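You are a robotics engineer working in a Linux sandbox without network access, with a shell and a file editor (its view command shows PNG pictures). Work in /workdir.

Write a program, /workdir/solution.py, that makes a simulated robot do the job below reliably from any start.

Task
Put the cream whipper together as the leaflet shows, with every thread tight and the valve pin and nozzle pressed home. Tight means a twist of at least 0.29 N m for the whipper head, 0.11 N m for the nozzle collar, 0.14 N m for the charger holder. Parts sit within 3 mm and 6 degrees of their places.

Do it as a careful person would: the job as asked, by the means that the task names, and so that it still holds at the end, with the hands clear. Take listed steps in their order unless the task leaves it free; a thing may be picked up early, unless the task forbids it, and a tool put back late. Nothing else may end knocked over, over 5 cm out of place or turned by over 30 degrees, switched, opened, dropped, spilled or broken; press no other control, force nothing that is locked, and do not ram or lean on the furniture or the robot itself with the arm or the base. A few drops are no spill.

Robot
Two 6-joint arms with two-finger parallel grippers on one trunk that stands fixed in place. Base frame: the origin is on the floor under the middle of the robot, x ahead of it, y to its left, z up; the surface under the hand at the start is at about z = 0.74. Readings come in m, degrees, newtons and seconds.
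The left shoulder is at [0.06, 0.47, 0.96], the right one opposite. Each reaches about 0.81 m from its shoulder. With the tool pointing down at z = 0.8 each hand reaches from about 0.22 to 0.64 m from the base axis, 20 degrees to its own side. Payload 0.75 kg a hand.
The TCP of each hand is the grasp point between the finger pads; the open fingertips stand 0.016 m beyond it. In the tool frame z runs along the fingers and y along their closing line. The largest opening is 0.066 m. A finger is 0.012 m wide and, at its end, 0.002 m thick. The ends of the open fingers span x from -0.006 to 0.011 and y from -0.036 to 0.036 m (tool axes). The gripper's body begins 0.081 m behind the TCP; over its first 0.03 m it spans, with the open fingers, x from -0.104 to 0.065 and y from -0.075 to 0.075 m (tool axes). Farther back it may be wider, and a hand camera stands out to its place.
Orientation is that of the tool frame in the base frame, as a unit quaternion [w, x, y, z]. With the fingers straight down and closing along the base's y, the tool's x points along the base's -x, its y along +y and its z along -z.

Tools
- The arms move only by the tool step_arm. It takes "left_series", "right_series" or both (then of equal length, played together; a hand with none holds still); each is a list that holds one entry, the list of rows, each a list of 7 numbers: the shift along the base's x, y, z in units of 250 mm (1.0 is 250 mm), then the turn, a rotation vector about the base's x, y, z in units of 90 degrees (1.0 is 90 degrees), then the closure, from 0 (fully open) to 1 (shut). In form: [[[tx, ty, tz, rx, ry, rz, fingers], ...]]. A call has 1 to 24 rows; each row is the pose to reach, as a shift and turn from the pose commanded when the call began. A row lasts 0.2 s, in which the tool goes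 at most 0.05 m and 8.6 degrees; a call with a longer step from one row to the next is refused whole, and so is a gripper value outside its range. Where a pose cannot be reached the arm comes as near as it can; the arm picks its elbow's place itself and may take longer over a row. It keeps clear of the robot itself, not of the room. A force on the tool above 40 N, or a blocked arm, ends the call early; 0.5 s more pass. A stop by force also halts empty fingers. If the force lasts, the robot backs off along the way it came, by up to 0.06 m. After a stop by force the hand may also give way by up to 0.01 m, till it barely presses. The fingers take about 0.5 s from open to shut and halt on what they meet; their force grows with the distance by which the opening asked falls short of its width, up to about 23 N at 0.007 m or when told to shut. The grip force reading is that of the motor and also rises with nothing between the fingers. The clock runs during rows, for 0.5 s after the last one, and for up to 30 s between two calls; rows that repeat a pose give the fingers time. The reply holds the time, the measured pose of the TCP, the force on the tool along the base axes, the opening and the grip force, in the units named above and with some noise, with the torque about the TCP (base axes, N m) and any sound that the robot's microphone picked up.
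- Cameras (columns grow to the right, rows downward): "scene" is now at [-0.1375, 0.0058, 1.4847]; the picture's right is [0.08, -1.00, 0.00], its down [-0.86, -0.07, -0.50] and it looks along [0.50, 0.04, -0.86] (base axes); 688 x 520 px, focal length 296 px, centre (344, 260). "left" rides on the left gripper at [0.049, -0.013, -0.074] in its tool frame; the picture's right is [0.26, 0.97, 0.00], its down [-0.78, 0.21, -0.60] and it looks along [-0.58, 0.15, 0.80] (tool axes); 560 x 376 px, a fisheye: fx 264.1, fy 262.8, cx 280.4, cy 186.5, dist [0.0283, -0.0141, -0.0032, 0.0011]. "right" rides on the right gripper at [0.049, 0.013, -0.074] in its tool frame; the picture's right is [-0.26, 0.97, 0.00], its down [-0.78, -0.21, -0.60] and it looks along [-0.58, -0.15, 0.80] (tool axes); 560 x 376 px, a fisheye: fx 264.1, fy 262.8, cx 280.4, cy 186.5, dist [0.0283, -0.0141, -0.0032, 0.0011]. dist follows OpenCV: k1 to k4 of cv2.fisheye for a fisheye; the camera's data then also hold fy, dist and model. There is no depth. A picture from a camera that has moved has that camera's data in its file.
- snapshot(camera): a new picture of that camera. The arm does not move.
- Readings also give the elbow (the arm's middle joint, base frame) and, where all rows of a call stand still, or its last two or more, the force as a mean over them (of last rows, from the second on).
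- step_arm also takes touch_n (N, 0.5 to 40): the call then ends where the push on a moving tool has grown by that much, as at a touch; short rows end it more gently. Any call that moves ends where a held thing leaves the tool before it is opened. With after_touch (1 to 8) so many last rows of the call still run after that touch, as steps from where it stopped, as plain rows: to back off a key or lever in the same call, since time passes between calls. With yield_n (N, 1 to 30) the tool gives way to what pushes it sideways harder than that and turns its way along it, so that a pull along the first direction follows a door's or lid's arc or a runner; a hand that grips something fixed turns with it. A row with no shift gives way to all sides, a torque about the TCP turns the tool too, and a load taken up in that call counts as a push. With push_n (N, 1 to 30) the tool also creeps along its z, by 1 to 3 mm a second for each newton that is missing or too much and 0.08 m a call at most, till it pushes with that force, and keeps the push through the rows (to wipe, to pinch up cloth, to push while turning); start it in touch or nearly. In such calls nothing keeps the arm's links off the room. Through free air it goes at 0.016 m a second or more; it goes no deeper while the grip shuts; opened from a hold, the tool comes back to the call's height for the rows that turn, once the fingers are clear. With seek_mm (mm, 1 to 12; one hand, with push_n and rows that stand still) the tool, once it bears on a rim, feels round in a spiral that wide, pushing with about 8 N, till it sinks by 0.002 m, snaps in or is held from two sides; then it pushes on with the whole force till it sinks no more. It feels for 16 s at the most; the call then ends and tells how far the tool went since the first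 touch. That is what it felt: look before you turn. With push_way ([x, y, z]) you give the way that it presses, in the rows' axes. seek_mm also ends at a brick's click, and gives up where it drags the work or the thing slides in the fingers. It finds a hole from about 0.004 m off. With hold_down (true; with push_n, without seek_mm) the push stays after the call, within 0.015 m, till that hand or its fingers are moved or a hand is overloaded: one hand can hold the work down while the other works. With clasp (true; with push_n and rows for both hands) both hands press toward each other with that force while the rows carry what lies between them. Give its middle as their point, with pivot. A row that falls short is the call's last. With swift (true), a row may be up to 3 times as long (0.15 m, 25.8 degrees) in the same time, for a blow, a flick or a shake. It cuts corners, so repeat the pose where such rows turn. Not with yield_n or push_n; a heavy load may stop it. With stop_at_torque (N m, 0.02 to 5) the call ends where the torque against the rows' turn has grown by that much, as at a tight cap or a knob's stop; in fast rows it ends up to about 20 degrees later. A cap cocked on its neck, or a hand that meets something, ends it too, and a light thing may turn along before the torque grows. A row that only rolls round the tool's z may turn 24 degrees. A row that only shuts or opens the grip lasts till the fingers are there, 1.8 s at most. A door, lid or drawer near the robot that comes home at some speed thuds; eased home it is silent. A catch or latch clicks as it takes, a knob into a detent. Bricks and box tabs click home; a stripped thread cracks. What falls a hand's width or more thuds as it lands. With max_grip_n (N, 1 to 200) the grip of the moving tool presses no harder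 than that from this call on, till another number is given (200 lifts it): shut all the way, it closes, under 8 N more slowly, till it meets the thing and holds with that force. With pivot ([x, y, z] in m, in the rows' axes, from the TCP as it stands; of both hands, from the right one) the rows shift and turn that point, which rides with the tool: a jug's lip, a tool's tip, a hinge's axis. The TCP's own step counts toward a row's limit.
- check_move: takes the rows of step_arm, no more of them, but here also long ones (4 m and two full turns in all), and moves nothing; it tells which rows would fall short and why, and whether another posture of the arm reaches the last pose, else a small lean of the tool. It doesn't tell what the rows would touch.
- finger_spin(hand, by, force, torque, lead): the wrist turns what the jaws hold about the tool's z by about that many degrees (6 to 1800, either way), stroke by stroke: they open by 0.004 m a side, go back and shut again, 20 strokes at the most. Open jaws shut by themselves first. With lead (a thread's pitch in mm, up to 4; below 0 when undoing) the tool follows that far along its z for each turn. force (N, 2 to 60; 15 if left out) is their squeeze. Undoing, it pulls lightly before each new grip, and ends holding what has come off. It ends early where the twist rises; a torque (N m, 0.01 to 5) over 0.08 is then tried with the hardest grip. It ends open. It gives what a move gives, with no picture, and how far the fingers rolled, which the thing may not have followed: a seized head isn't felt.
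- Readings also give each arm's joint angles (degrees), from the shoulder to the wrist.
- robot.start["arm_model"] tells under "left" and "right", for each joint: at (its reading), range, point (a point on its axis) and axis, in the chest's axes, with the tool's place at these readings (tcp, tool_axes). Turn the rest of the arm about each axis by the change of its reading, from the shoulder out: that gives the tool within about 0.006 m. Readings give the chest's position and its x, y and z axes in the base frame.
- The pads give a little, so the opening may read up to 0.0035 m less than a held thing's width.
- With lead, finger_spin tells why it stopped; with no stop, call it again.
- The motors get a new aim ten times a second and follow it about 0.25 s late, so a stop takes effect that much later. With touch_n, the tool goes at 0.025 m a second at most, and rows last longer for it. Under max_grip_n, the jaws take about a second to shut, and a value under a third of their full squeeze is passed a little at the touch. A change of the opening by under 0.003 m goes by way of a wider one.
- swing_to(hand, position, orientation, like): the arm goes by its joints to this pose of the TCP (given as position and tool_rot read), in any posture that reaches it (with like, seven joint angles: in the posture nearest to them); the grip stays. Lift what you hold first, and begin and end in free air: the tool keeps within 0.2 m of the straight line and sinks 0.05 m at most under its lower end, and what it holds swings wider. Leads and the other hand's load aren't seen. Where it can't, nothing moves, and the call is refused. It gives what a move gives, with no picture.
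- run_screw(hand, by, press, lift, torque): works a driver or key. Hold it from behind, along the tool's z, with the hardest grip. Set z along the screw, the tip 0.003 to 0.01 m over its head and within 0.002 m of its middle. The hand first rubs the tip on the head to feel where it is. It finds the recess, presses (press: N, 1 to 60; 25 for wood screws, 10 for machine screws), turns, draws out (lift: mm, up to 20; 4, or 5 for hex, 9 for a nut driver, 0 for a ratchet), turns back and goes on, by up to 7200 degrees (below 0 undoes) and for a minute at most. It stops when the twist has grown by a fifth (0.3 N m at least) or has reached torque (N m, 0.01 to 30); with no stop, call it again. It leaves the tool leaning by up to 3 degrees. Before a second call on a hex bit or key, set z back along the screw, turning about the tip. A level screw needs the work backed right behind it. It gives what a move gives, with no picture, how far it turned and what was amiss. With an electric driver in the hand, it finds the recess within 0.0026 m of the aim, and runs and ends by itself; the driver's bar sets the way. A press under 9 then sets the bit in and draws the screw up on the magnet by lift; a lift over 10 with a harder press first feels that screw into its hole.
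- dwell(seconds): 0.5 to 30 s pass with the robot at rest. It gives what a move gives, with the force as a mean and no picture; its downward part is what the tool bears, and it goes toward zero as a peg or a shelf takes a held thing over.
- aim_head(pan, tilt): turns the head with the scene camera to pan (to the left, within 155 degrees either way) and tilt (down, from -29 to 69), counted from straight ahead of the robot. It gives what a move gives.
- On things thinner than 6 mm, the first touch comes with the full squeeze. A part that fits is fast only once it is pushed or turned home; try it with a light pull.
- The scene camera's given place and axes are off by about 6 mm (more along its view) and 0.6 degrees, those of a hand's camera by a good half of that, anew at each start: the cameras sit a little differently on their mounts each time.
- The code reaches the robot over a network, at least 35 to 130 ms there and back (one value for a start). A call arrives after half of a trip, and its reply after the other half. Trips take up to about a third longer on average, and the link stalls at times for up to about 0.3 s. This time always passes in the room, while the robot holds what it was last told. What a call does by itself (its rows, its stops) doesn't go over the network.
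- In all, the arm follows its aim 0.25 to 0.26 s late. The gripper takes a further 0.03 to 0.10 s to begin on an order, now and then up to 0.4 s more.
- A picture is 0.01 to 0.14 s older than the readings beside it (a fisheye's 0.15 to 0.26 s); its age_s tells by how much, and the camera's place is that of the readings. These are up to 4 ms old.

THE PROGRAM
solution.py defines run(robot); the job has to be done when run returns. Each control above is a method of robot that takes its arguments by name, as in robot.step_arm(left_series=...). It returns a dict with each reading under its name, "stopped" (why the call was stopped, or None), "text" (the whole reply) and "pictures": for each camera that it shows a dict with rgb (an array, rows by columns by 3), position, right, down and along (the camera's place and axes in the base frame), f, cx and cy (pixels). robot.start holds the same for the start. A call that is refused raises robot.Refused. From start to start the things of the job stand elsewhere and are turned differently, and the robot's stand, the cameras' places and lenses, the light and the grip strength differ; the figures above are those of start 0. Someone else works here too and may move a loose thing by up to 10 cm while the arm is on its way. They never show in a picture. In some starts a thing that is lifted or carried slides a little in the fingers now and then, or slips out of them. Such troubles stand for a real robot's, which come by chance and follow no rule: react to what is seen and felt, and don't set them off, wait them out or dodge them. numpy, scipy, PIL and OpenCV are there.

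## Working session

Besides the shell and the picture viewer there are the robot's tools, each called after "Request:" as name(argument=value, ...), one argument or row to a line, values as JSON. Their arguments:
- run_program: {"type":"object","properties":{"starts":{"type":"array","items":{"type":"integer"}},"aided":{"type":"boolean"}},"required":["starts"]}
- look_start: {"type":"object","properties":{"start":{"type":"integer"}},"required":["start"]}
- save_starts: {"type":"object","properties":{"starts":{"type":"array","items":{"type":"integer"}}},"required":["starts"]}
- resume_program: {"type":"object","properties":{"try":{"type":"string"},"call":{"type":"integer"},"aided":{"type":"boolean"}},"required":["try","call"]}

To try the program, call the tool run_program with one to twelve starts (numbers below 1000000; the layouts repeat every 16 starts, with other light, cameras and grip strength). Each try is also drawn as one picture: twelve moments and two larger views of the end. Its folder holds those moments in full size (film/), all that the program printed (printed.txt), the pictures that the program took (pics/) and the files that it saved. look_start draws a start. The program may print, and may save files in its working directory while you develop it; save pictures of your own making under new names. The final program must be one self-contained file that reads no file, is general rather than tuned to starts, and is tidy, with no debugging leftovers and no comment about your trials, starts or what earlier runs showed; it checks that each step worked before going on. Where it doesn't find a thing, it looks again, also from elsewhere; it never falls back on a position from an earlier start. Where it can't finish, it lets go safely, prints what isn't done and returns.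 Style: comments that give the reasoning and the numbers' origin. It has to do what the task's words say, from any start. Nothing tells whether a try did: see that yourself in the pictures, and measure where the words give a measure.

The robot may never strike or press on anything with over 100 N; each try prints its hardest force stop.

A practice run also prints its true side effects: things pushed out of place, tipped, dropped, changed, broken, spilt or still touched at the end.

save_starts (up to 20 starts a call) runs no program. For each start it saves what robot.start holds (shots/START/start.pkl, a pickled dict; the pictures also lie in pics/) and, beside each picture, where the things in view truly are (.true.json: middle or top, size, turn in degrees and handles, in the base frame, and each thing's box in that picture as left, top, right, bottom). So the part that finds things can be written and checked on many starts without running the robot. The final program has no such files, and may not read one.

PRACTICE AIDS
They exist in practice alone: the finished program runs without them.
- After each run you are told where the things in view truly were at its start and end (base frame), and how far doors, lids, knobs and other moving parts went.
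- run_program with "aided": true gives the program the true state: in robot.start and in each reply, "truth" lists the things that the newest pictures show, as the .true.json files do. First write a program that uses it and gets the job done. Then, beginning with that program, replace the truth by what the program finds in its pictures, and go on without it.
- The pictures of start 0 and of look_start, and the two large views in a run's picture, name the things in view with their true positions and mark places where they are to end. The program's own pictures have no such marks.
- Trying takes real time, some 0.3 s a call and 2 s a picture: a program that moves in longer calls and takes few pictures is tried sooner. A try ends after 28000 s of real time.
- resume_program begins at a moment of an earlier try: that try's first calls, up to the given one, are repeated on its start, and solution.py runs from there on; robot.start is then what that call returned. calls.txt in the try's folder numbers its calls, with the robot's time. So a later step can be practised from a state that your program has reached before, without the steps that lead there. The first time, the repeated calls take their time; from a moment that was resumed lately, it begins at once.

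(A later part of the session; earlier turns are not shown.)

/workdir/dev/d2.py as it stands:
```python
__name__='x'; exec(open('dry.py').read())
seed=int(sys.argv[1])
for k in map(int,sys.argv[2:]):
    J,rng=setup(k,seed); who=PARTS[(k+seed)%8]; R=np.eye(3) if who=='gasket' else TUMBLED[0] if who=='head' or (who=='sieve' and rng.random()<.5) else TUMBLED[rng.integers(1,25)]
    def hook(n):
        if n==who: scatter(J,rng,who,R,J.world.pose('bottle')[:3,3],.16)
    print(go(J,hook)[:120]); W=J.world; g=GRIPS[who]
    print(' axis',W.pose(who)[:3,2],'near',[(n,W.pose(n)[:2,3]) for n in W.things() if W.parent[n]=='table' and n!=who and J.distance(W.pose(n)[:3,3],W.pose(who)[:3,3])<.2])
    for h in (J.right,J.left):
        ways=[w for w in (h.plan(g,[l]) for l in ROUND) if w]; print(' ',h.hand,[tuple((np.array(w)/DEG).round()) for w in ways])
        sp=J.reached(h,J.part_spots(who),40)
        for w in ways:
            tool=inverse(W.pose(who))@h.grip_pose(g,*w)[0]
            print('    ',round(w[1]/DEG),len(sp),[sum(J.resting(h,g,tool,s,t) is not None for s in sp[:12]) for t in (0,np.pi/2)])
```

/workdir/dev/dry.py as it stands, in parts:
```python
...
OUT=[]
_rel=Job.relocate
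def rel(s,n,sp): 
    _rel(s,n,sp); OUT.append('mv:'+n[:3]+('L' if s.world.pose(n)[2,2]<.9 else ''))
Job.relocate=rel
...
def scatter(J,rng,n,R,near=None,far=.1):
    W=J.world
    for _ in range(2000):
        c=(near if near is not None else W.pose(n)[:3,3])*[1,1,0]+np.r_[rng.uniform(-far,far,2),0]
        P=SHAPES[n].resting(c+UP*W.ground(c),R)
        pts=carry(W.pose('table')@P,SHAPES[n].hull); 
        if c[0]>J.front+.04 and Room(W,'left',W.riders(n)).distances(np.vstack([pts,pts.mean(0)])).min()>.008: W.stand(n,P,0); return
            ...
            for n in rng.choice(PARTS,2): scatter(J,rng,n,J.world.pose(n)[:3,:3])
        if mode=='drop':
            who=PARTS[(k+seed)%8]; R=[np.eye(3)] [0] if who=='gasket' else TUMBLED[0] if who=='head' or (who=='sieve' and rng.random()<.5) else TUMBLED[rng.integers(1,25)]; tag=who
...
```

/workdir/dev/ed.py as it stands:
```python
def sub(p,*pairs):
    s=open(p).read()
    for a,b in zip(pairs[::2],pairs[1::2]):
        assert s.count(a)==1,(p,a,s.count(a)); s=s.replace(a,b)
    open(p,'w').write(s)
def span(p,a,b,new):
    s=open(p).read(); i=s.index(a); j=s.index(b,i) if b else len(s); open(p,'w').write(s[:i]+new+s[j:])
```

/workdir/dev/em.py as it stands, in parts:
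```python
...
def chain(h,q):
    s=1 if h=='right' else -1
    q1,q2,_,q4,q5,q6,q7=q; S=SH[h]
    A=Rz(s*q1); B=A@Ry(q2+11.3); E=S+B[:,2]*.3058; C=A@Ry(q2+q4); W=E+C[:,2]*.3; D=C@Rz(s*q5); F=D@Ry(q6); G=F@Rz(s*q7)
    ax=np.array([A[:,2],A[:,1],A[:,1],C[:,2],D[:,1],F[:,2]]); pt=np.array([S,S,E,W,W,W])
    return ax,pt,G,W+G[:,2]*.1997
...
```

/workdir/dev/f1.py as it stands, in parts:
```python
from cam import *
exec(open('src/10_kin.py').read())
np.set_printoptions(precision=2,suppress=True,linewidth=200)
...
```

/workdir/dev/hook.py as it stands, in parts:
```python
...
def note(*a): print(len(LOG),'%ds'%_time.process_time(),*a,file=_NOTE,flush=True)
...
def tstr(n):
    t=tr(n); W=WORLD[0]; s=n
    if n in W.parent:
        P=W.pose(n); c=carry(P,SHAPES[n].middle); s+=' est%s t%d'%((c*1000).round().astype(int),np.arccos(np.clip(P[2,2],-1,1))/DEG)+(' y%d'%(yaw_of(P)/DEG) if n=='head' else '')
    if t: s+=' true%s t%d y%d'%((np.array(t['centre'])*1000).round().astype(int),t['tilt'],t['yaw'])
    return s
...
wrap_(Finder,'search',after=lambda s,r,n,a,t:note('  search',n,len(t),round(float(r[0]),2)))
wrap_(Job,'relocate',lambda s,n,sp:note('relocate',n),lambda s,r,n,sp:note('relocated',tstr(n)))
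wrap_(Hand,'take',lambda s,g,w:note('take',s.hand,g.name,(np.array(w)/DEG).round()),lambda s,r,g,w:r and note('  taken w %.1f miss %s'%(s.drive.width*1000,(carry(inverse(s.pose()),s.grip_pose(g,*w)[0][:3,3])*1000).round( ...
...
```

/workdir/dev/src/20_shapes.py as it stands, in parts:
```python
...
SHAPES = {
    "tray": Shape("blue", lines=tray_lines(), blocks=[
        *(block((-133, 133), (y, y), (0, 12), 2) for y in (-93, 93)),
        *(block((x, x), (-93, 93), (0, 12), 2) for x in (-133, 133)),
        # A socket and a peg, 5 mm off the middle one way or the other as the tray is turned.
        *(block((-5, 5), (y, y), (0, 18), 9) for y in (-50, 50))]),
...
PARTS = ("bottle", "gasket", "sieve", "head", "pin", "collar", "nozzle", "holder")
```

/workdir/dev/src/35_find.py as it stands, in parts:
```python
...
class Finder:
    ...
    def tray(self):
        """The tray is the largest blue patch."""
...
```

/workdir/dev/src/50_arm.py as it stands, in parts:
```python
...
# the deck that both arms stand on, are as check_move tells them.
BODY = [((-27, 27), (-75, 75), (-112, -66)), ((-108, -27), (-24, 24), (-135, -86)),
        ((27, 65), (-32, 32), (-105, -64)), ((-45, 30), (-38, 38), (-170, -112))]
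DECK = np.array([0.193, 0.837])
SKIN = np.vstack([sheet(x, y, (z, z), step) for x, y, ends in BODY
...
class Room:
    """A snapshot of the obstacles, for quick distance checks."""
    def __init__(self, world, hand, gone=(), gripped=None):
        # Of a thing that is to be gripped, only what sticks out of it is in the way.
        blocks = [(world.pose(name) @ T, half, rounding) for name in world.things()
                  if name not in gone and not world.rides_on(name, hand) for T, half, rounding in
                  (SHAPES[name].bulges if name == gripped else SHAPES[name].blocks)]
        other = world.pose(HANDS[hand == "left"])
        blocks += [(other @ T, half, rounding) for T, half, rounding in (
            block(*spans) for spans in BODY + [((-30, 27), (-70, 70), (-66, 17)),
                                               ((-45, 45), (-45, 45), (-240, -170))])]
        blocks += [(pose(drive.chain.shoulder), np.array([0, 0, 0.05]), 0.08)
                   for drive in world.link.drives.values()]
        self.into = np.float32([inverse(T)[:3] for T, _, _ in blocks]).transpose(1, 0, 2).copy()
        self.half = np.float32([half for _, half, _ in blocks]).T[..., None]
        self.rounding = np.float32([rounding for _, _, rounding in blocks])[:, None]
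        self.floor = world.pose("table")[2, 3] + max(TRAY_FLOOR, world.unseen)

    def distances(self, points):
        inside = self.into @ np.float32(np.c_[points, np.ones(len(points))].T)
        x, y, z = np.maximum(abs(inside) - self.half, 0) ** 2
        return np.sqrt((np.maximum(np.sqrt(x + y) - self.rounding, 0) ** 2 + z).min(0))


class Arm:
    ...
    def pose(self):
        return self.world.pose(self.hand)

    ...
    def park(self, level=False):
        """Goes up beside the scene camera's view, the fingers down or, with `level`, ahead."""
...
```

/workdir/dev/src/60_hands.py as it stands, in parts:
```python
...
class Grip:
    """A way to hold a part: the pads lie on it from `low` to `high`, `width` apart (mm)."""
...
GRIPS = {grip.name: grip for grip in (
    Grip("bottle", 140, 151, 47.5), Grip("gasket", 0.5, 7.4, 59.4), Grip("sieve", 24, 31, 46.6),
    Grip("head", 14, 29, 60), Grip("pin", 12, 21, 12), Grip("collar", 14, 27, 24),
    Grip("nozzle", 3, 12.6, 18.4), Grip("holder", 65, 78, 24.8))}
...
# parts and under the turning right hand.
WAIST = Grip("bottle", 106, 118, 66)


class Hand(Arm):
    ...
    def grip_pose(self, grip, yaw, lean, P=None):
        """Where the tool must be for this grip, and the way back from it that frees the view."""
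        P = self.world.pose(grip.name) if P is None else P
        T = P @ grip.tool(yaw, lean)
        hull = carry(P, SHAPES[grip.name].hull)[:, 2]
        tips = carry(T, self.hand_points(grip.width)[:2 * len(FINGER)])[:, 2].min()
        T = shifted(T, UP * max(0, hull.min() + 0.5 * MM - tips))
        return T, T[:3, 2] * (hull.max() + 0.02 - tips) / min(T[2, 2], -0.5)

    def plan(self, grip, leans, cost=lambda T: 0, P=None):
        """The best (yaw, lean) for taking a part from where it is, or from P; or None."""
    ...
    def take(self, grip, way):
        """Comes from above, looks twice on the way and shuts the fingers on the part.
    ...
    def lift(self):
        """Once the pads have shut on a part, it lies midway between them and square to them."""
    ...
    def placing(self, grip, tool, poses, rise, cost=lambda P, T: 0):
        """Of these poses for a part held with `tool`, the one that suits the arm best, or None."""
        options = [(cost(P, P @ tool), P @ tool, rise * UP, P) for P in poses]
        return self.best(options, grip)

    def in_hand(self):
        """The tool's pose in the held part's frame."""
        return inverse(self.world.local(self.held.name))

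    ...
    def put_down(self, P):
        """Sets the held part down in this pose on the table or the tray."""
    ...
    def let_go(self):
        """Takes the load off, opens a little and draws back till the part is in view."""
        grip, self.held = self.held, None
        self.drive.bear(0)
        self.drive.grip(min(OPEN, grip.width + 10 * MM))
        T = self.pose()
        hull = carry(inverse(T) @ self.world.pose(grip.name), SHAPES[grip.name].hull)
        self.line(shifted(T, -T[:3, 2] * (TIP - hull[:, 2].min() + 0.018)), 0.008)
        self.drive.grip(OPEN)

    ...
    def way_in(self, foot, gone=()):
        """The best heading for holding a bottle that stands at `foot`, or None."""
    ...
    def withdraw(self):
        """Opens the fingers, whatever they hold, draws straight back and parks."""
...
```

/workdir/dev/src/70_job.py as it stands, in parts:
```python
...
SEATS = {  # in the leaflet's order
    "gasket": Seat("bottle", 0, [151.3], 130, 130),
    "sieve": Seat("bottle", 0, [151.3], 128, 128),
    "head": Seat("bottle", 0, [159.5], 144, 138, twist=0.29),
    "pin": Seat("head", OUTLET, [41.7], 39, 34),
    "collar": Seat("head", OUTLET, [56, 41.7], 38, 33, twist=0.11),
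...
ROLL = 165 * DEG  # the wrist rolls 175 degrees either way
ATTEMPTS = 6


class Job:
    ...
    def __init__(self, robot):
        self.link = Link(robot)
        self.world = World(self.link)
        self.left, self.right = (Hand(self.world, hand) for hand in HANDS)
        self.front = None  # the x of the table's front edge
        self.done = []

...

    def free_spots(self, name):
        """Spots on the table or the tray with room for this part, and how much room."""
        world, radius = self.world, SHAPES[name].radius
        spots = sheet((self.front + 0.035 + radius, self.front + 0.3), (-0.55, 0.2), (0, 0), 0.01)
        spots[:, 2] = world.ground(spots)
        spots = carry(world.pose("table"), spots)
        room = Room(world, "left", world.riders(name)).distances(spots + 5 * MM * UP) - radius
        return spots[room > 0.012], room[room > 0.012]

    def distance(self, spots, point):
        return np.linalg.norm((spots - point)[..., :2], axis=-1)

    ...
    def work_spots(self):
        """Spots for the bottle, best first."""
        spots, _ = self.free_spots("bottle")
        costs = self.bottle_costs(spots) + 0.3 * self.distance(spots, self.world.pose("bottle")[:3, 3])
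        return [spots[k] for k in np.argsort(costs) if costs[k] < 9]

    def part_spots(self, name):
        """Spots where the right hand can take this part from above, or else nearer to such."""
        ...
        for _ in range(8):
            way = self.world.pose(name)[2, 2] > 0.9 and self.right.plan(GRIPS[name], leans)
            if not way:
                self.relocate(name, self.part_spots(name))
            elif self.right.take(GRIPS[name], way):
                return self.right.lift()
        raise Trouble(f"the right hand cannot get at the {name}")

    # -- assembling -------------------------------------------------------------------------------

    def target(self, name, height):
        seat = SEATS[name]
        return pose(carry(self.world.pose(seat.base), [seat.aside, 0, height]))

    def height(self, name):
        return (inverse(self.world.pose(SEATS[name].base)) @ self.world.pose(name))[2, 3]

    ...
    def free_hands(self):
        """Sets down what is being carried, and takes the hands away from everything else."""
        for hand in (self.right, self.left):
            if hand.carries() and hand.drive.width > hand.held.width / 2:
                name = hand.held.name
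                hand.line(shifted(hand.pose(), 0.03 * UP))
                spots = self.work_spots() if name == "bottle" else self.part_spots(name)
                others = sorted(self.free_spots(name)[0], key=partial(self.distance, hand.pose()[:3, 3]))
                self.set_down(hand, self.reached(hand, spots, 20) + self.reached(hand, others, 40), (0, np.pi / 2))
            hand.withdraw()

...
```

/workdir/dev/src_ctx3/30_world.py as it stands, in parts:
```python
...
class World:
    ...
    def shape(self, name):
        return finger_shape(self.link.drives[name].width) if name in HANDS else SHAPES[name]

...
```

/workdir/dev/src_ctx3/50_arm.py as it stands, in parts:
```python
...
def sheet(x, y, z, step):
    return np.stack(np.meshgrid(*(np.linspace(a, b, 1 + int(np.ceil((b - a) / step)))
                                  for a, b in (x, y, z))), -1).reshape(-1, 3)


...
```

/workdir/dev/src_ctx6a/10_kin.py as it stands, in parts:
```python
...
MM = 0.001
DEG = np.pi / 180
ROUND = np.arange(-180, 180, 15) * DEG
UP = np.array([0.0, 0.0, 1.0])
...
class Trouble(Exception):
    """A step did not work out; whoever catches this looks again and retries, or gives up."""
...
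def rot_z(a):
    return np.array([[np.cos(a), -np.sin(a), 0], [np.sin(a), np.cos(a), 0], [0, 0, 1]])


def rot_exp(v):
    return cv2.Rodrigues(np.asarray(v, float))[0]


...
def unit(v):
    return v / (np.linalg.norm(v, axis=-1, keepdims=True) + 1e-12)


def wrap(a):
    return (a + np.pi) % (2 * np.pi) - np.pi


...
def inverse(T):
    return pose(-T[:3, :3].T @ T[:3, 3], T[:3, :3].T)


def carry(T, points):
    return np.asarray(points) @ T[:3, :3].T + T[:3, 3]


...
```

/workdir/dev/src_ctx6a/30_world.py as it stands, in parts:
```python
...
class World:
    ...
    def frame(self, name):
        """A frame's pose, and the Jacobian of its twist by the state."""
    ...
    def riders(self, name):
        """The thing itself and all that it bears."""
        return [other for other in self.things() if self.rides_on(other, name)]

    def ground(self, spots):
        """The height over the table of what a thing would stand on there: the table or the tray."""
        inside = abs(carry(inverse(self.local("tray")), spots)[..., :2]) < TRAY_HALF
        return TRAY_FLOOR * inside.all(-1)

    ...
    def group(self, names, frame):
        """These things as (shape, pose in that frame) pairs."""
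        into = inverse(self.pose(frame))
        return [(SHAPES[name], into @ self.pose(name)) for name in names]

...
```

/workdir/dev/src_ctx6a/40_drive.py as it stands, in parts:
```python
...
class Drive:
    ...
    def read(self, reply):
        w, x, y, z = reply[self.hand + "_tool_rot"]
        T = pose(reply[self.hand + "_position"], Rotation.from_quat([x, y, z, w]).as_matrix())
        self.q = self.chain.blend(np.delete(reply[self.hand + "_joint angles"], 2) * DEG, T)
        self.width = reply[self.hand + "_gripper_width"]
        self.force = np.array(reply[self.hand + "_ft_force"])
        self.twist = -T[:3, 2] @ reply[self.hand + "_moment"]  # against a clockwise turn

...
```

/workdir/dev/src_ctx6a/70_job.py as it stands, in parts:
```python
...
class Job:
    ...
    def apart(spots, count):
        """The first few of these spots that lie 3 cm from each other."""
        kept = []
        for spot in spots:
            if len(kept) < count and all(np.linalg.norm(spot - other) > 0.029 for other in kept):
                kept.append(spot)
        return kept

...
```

```bash
cd /workdir/dev; cat > t.py <<'EOF'
exec(open('ed.py').read())
sub('src/50_arm.py',
'''BODY = [((-27, 27), (-75, 75), (-112, -66)), ((-108, -27), (-24, 24), (-135, -86)),
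        ((27, 65), (-32, 32), (-105, -64)), ((-45, 30), (-38, 38), (-170, -112))]
''','''BODY = [((-27, 27), (-75, 75), (-112, -66)), ((-90, -27), (-24, 24), (-140, -83)),
        ((-108, -90), (-24, 24), (-130, -99)), ((27, 65), (-32, 32), (-105, -64)),
        ((-45, 30), (-38, 38), (-170, -112))]
''',
'(SHAPES[name].bulges if name == gripped else SHAPES[name].blocks)]','(SHAPES[name].bulges if gripped in (name, world.parent[name]) else SHAPES[name].blocks)]',
'''        # Of a thing that is to be gripped, only what sticks out of it is in the way.
''','''        # Of a thing that is to be gripped, and what sits on it, only what sticks out is in the way.
''')
sub('src/30_world.py',
'''    def ground(self, spots):''','''    def hull(self, name):
        """Points round a thing and all that it bears, in its own frame."""
        return np.vstack([carry(T, shape.hull) for shape, T in self.group(self.riders(name), name)])

    def ground(self, spots):''')
sub('src/60_hands.py',
'''WAIST = Grip("bottle", 106, 118, 66)
''','''WAIST = Grip("bottle", 106, 118, 66)
CAPPED = Grip("bottle", 152, 167, 60)  # once the head is screwed on, the bottle is carried by that
''',
'hull = carry(P, SHAPES[grip.name].hull)[:, 2]','hull = carry(P, self.world.hull(grip.name))[:, 2]',
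'hull = carry(inverse(T) @ self.world.pose(grip.name), SHAPES[grip.name].hull)','hull = carry(inverse(T) @ self.world.pose(grip.name), self.world.hull(grip.name))')
span('src/70_job.py','    def free_spots','    # -- assembling','''    def loose(self):
        """The parts, other than the bottle, that are on the table or the tray."""
        return [name for name in PARTS[1:] if self.world.parent[name] == "table"]

    def place(self, name):
        return self.world.pose(name)[:3, 3]

    def free_spots(self, name):
        """Spots on the table or the tray with room for this part, and how much room."""
        world, radius = self.world, SHAPES[name].radius
        spots = sheet((self.front + 0.035 + radius, self.front + 0.3), (-0.55, 0.3), (0, 0), 0.01)
        spots[:, 2] = world.ground(spots)
        spots = carry(world.pose("table"), spots)
        room = Room(world, "left", world.riders(name)).distances(spots + 5 * MM * UP) - radius
        return spots[room > 0.012], room[room > 0.012]

    def bottle_costs(self, spots):
        """How ill these spots suit the work; from 9 on they don't do at all.

        The right hand reaches the holder's top up to 0.5 m from its shoulder, the level left
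        one the bottle up to 0.725 m from its own. A hand needs 0.12 m beside the bottle.
        """
        crowd = sum(np.maximum(0.12 - apart(spots, self.place(name)), 0) for name in self.loose())
        right, left = (apart(spots, hand.chain.shoulder) for hand in (self.right, self.left))
        beyond = np.maximum(right - 0.5, left - 0.725)
        return (4 * crowd + np.maximum(0.68 - left, 0) + 0.3 * (self.world.ground(spots) > 0)
                + 15 * np.maximum(beyond + 0.012, 0) + 9 * (beyond > 0))

    def spots(self, name, shun="bottle"):
        """Where to move a part, best first: to where the right hand works from straight above.

        Failing that, an upright part must at least get nearer, and any other just room to turn.
        """
        spots, room = self.free_spots(name)
        moved = apart(spots, self.place(name))
        if name == "bottle":
            costs = self.bottle_costs(spots) + 0.3 * moved
        else:
            reach, now = (apart(at, self.right.chain.shoulder) for at in (spots, self.place(name)))
            near = np.minimum(apart(spots, self.place("bottle")), apart(spots, self.place(shun)))
            costs = (moved - 4 * np.minimum(room, 0.04) + 3 * np.maximum(0.125 - near, 0)
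                     + np.maximum(reach - 0.5, 0) + reach * (reach > 0.555))
            useless = (moved < 0.03) | (reach > max(0.555, now - 0.05))
            costs += 9 * ((reach < 0.28) | (near < 0.09) | useless)
        fallen = self.world.pose(name)[2, 2] < 0.9 or name not in self.loose() + ["bottle"]
        return spots[[k for k in np.argsort(costs) if costs[k] < 9 or fallen]]

    @staticmethod
    def reached(hand, spots, count=40):
        """The first few of these spots that are near the arm and lie 3 cm from each other."""
        spots, kept = spots[apart(spots, hand.chain.shoulder) < 0.68], []
        while len(spots) and len(kept) < count:
            kept.append(spots[0])
            spots = spots[apart(spots, spots[0]) > 0.029]
        return kept

    def resting(self, hand, grip, tool, spot, tilt):
        """The best pose at this spot, `tilt` from upright, for a part held with `tool`, or None."""
        R = max((rot_exp(way * tilt * unit(tool[:3, 1] * [1, 1, 0])) for way in (1, -1)),
                key=lambda R: -(R @ tool[:3, 2])[2])
        poses = [SHAPES[grip.name].resting(spot, rot_z(heading) @ R) for heading in ROUND]
        if tilt:  # a hand that leans 45 degrees one way, then the other, turns it a quarter further
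            leans = np.array([-1, 1]) * (tilt - np.pi / 4)
            poses = [P for P in poses if any(
                taker.plan(grip, leans, P=P) for taker in {hand, self.right})]
        return hand.placing(grip, tool, poses, 0.03)

    def set_down(self, hand, spots, tilts):
        for tilt, spot in product(tilts, spots):
            P = self.resting(hand, hand.held, hand.in_hand(), spot, tilt)
            if P is not None:
                return hand.put_down(P)
        raise Trouble(f"the {hand.held.name} cannot be set down as it is held")

    def relocate(self, name, spots):
        """Moves a part to one of these spots, as near to upright as can be. False if it can't."""
        world = self.world
        grip = CAPPED if name == world.parent["head"] else GRIPS[name]
        P = world.pose(name)
        for tilt, hand in product(TILTS[:1 + (P[2, 2] < 0.9) + (P[2, 2] < -0.5)], self.hands):
            ways = [hand.plan(grip, [lean]) for lean in ROUND if abs(abs(lean) - tilt) < 50 * DEG]
            tools = [(way, hand.grip_pose(grip, *way)[0]) for way in ways if way]
            reached = self.reached(hand, spots)
            # Leaning the hand by 15 degrees counts as much as eight places down the list.
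            tries = [(k + 30 * np.arccos(min(1, -T[2, 2])), way, inverse(P) @ T, spot)
                     for way, T in tools for k, spot in enumerate(reached)]
            for _, way, tool, spot in sorted(tries, key=lambda attempt: attempt[0]):
                if self.resting(hand, grip, tool, spot, tilt) is not None:
                    (self.left if hand is self.right else self.right).park()
                    if hand.take(grip, way):
                        hand.lift()
                        self.set_down(hand, [spot] + reached, [tilt])
                    hand.park()
                    return True
        return False

    def shift(self, name, spots):
        """Moves a part toward these spots, or else one of the neighbours that hem it in."""
        near = sorted((apart(self.place(other), self.place(name)), other) for other in self.loose())
        if not (self.relocate(name, spots) or any(self.relocate(other, self.spots(other, name))
                                                  for far, other in near if 0 < far < 0.13)):
            raise Trouble(f"neither hand can move the {name}")

    def arrange(self, name):
        """Has the bottle stand where both hands reach it, with a way in for the left one."""
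        for _ in range(8):
            foot, spots = self.place("bottle"), self.spots("bottle")
            # A bare bottle is moved for a clear gain, one with its head on only out of need.
            gain = self.bottle_costs(foot) - min(self.bottle_costs(spots), default=9)
            if self.world.pose("bottle")[2, 2] < 0.9:
                self.shift("bottle", spots)
            elif gain > (0.15 if "head" in self.loose() else 9.1) and self.relocate("bottle", spots):
                continue
            elif not SEATS[name].twist or self.left.way_in(foot, [name]) is not None:
                return
            else:
                # The left hand's body passes 44 mm over the table, so only taller parts matter.
                tall = [part for part in ("holder", "head", "collar", "sieve", "nozzle")
                        if part in self.loose() and part != name]
                part = next((part for k, part in enumerate(tall) if self.left.way_in(
                    foot, [name] + tall[:k + 1]) is not None), "bottle")
                spots = self.spots(part)
                self.shift(part, spots[apart(spots, foot) > 0.02] if part == "bottle"
                           else spots[spots[:, 1] < foot[1]])
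        raise Trouble("there is no room to work in")

    def fetch(self, name):
        """Gets a part into the right hand. One with a thread must lie on the wrist's axis."""
        leans = np.array([0] if SEATS[name].twist else [0, 15, -15]) * DEG
        for _ in range(10):
            way = self.world.pose(name)[2, 2] > 0.9 and self.right.plan(GRIPS[name], leans)
            if not way:
                self.shift(name, self.spots(name))
            elif self.right.take(GRIPS[name], way):
                return self.right.lift()
        raise Trouble(f"the right hand cannot get at the {name}")

''')
span('src/70_job.py','''                spots = self.work_spots() if name''','            hand.withdraw()','''                free = self.free_spots(name)[0]
                free = free[np.argsort(apart(free, self.place(name)))]
                self.set_down(hand, self.reached(hand, self.spots(name), 20) + self.reached(hand, free), TILTS)
''')
sub('src/70_job.py',' or name not in self.loose() + ["bottle"]','',
'ATTEMPTS = 6\n','TILTS = (0, np.pi / 2, np.pi)  # upright, lying and upside down\nATTEMPTS = 6\n',
'        self.front = None','        self.hands = self.right, self.left\n        self.front = None',
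'for hand in (self.right, self.left):\n            if hand.carries','for hand in self.hands:\n            if hand.carries',
'apart(spots, hand.chain.shoulder) for hand in (self.right, self.left))','apart(spots, hand.chain.shoulder) for hand in self.hands)')
sub('src/10_kin.py','def wrap(a):','''def apart(a, b):
    """The distance in the table's plane."""
    return np.linalg.norm((a - b)[..., :2], axis=-1)


def wrap(a):''')
sub('dry.py',"_rel(s,n,sp); OUT.append('mv:'+n[:3]+('L' if s.world.pose(n)[2,2]<.9 else ''))","r=_rel(s,n,sp); r and OUT.append(n[:3]+('I' if s.world.pose(n)[2,2]<-.9 else 'L' if s.world.pose(n)[2,2]<.9 else '')); return r",
"        if mode=='drop':","""        if mode=='bottle':
            who=PARTS[1+(k+seed)%7]; tag=who
            def hook(n):
                if n==who: scatter(J,rng,'bottle',J.world.pose('bottle')[:3,:3],far=.07)
        if mode=='drop':""")
sub('d2.py','J.distance(','apart(','J.part_spots(who)','J.spots(who)','[tuple((np.array(w)/DEG).round()) for w in ways]','[round(w[1]/DEG) for w in ways]','for t in (0,np.pi/2)','for t in TILTS')
sub('hook.py',"lambda s,r,n,sp:note('relocated',tstr(n))","lambda s,r,n,sp:note('relocated',r,tstr(n))")
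EOF
python3 t.py; export OMP_NUM_THREADS=1 OPENBLAS_NUM_THREADS=1; A="0 1 2 3 4 5 6 7 8 9 10 11 12 13 14 15"; ( timeout 570 python3 dry.py drop 1 $A > o1.txt 2>&1 &  timeout 570 python3 dry.py bottle 3 $A > o2.txt 2>&1; wait); cat o1.txt o2.txt | cut -c1-200
```

```text
0 gasket ok | bot [ 0.38 -0.13] sie hea pinL pin col hol | 23s deck 23
1 sieve ok | gas [ 0.34 -0.13] bot sieL sie hea col hol | 27s deck 13
2 head ok | bot gas [ 0.34 -0.15] sie heaL hea col | 19s deck 22
3 pin ok | [ 0.31 -0.19] sie pinL pin col noz hol | 17s deck 2
4 collar ok | bot gas [ 0.35 -0.18] colL col noz | 18s deck 21
5 nozzle ok | bot gas [ 0.32 -0.06] sie hea col nozL noz hol hol | 46s deck 23
6 holder ok | gas [ 0.34 -0.12] sie col noz hol | 16s deck 27
7 bottle ok | botL bot gas [ 0.33 -0.19] col hol | 15s deck 5
8 gasket ok | bot [ 0.33 -0.19] sie hea hol | 16s deck 40
9 sieve ok | bot gas [ 0.42 -0.14] sieL sie hea pin | 24s deck 10
10 head ok | gas [ 0.43 -0.15] sie heaL hea pin col noz hol | 26s deck 22
11 pin ok | bot gas gas [ 0.34 -0.18] hol hea pin noz | 22s deck 20
12 collar ok | bot gas [ 0.37 -0.14] hea hol colL col | 35s deck 9
13 nozzle ok | gas [ 0.33 -0.08] sie hea hea pin noz hol | 33s deck 12
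14 holder ok | bot gas [ 0.29 -0.2 ] sie hea col holL hol | 17s deck 12
15 bottle ok | botL bot gas [ 0.37 -0.17] sie sie hea col hol | 15s deck 4
0 pin ok | bot gas [ 0.4  -0.15] sie hea pinL pin col hol | 23s deck 5
1 collar ok | gas [ 0.34 -0.13] sie hea bot col hol | 26s deck 6
2 nozzle ok | bot gas [ 0.34 -0.15] sie col noz | 19s deck 20
3 holder ok | [ 0.31 -0.19] sie pin col noz hol | 14s deck 3
4 gasket ok | bot gas [ 0.35 -0.18] col noz | 13s deck 6
5 sieve ok | bot gas [ 0.32 -0.06] sie hea col noz hol | 35s deck 23
6 head ok | gas [ 0.34 -0.12] sie bot col noz hol | 24s deck 22
7 pin ok | bot gas [ 0.32 -0.19] bot col hol | 16s deck 13
8 collar ok | bot gas gas [ 0.33 -0.19] sie hea bot hol | 19s deck 28
9 nozzle ok | bot gas [ 0.42 -0.14] sie hea pin bot | 18s deck 15
10 holder ok | gas [ 0.43 -0.15] sie hea pin col noz bot hol | 25s deck 33
11 gasket ok | bot gas gas [ 0.34 -0.18] hol hea pinL pin noz | 23s deck 34
12 sieve ok | bot gas [ 0.37 -0.14] bot hea | 24s deck 18
13 head ok | gas [ 0.33 -0.08] sie hea hea pin noz hol | 33s deck 11
14 pin ok | bot gas [ 0.29 -0.2 ] sie hea col noz hol | 22s deck 12
15 collar ok | bot gas [ 0.37 -0.17] sie sie hea bot col hol | 17s deck 2
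```

```bash
cd /workdir; ls dev dev/src runs | head -120; cat dev/build.sh; wc -l dev/src/*
```

```text
dev:
a5.py
a6.py
an1.py
an2.py
an3.py
an4.py
ba.py
ba1.py
ba2.py
base0.py
bound.pkl
build.sh
cam.py
coll.pkl
coll.py
coll2.pkl
d2.py
dbg.py
dry.py
e0.py
e1.py
e10.py
e11.py
e12.py
e13.py
e2.py
e7.py
e8.py
e9.py
ed.py
em.py
f0.py
f1.py
f2.py
fing.pkl
fit0.py
hook.py
kin.py
mont.py
nn.sh
o1.txt
o2.txt
okp.pkl
ov.py
p1.py
p2.py
p3.py
p4.py
p5.py
p6.py
p7.py
rp.py
s1.py
s2.py
s3.py
s4.py
s5.py
s6.py
s7.py
s8.py
sb.json
sb.py
src
src_ctx3
src_ctx6a
sv.py
t.py
t1.py
truth.pkl
v1.py
v2.py
v3.py

dev/src:
10_kin.py
20_shapes.py
25_picture.py
30_world.py
35_find.py
40_drive.py
50_arm.py
60_hands.py
70_job.py

runs:
002_start0
003_start0
003_start1
003_start5
004_start1
005_start1
006_start0
006_start1
006_start10
006_start11
006_start2
006_start3
006_start4
006_start5
006_start6
006_start7
006_start8
006_start9
007_start1
007_start4
007_start7
008_start1
008_start5
009_start2
009_start3
009_start9
010_start3
010_start7
011_start3
012_start3
013_start3
014_start3
015_start3
016_start12
#!/bin/sh
# usage: build.sh [probe.py]  (no argument: the final file)
cd /workdir/dev
if [ -n "$1" ]; then cat src/*.py hook.py "$1" > ../solution.py; else cat src/*.py > ../solution.py; fi
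python3 -c "compile(open('/workdir/solution.py').read(),'s','exec')"
   168 dev/src/10_kin.py
   205 dev/src/20_shapes.py
   126 dev/src/25_picture.py
   253 dev/src/30_world.py
   175 dev/src/35_find.py
   149 dev/src/40_drive.py
   223 dev/src/50_arm.py
   360 dev/src/60_hands.py
   425 dev/src/70_job.py
  2084 total
```

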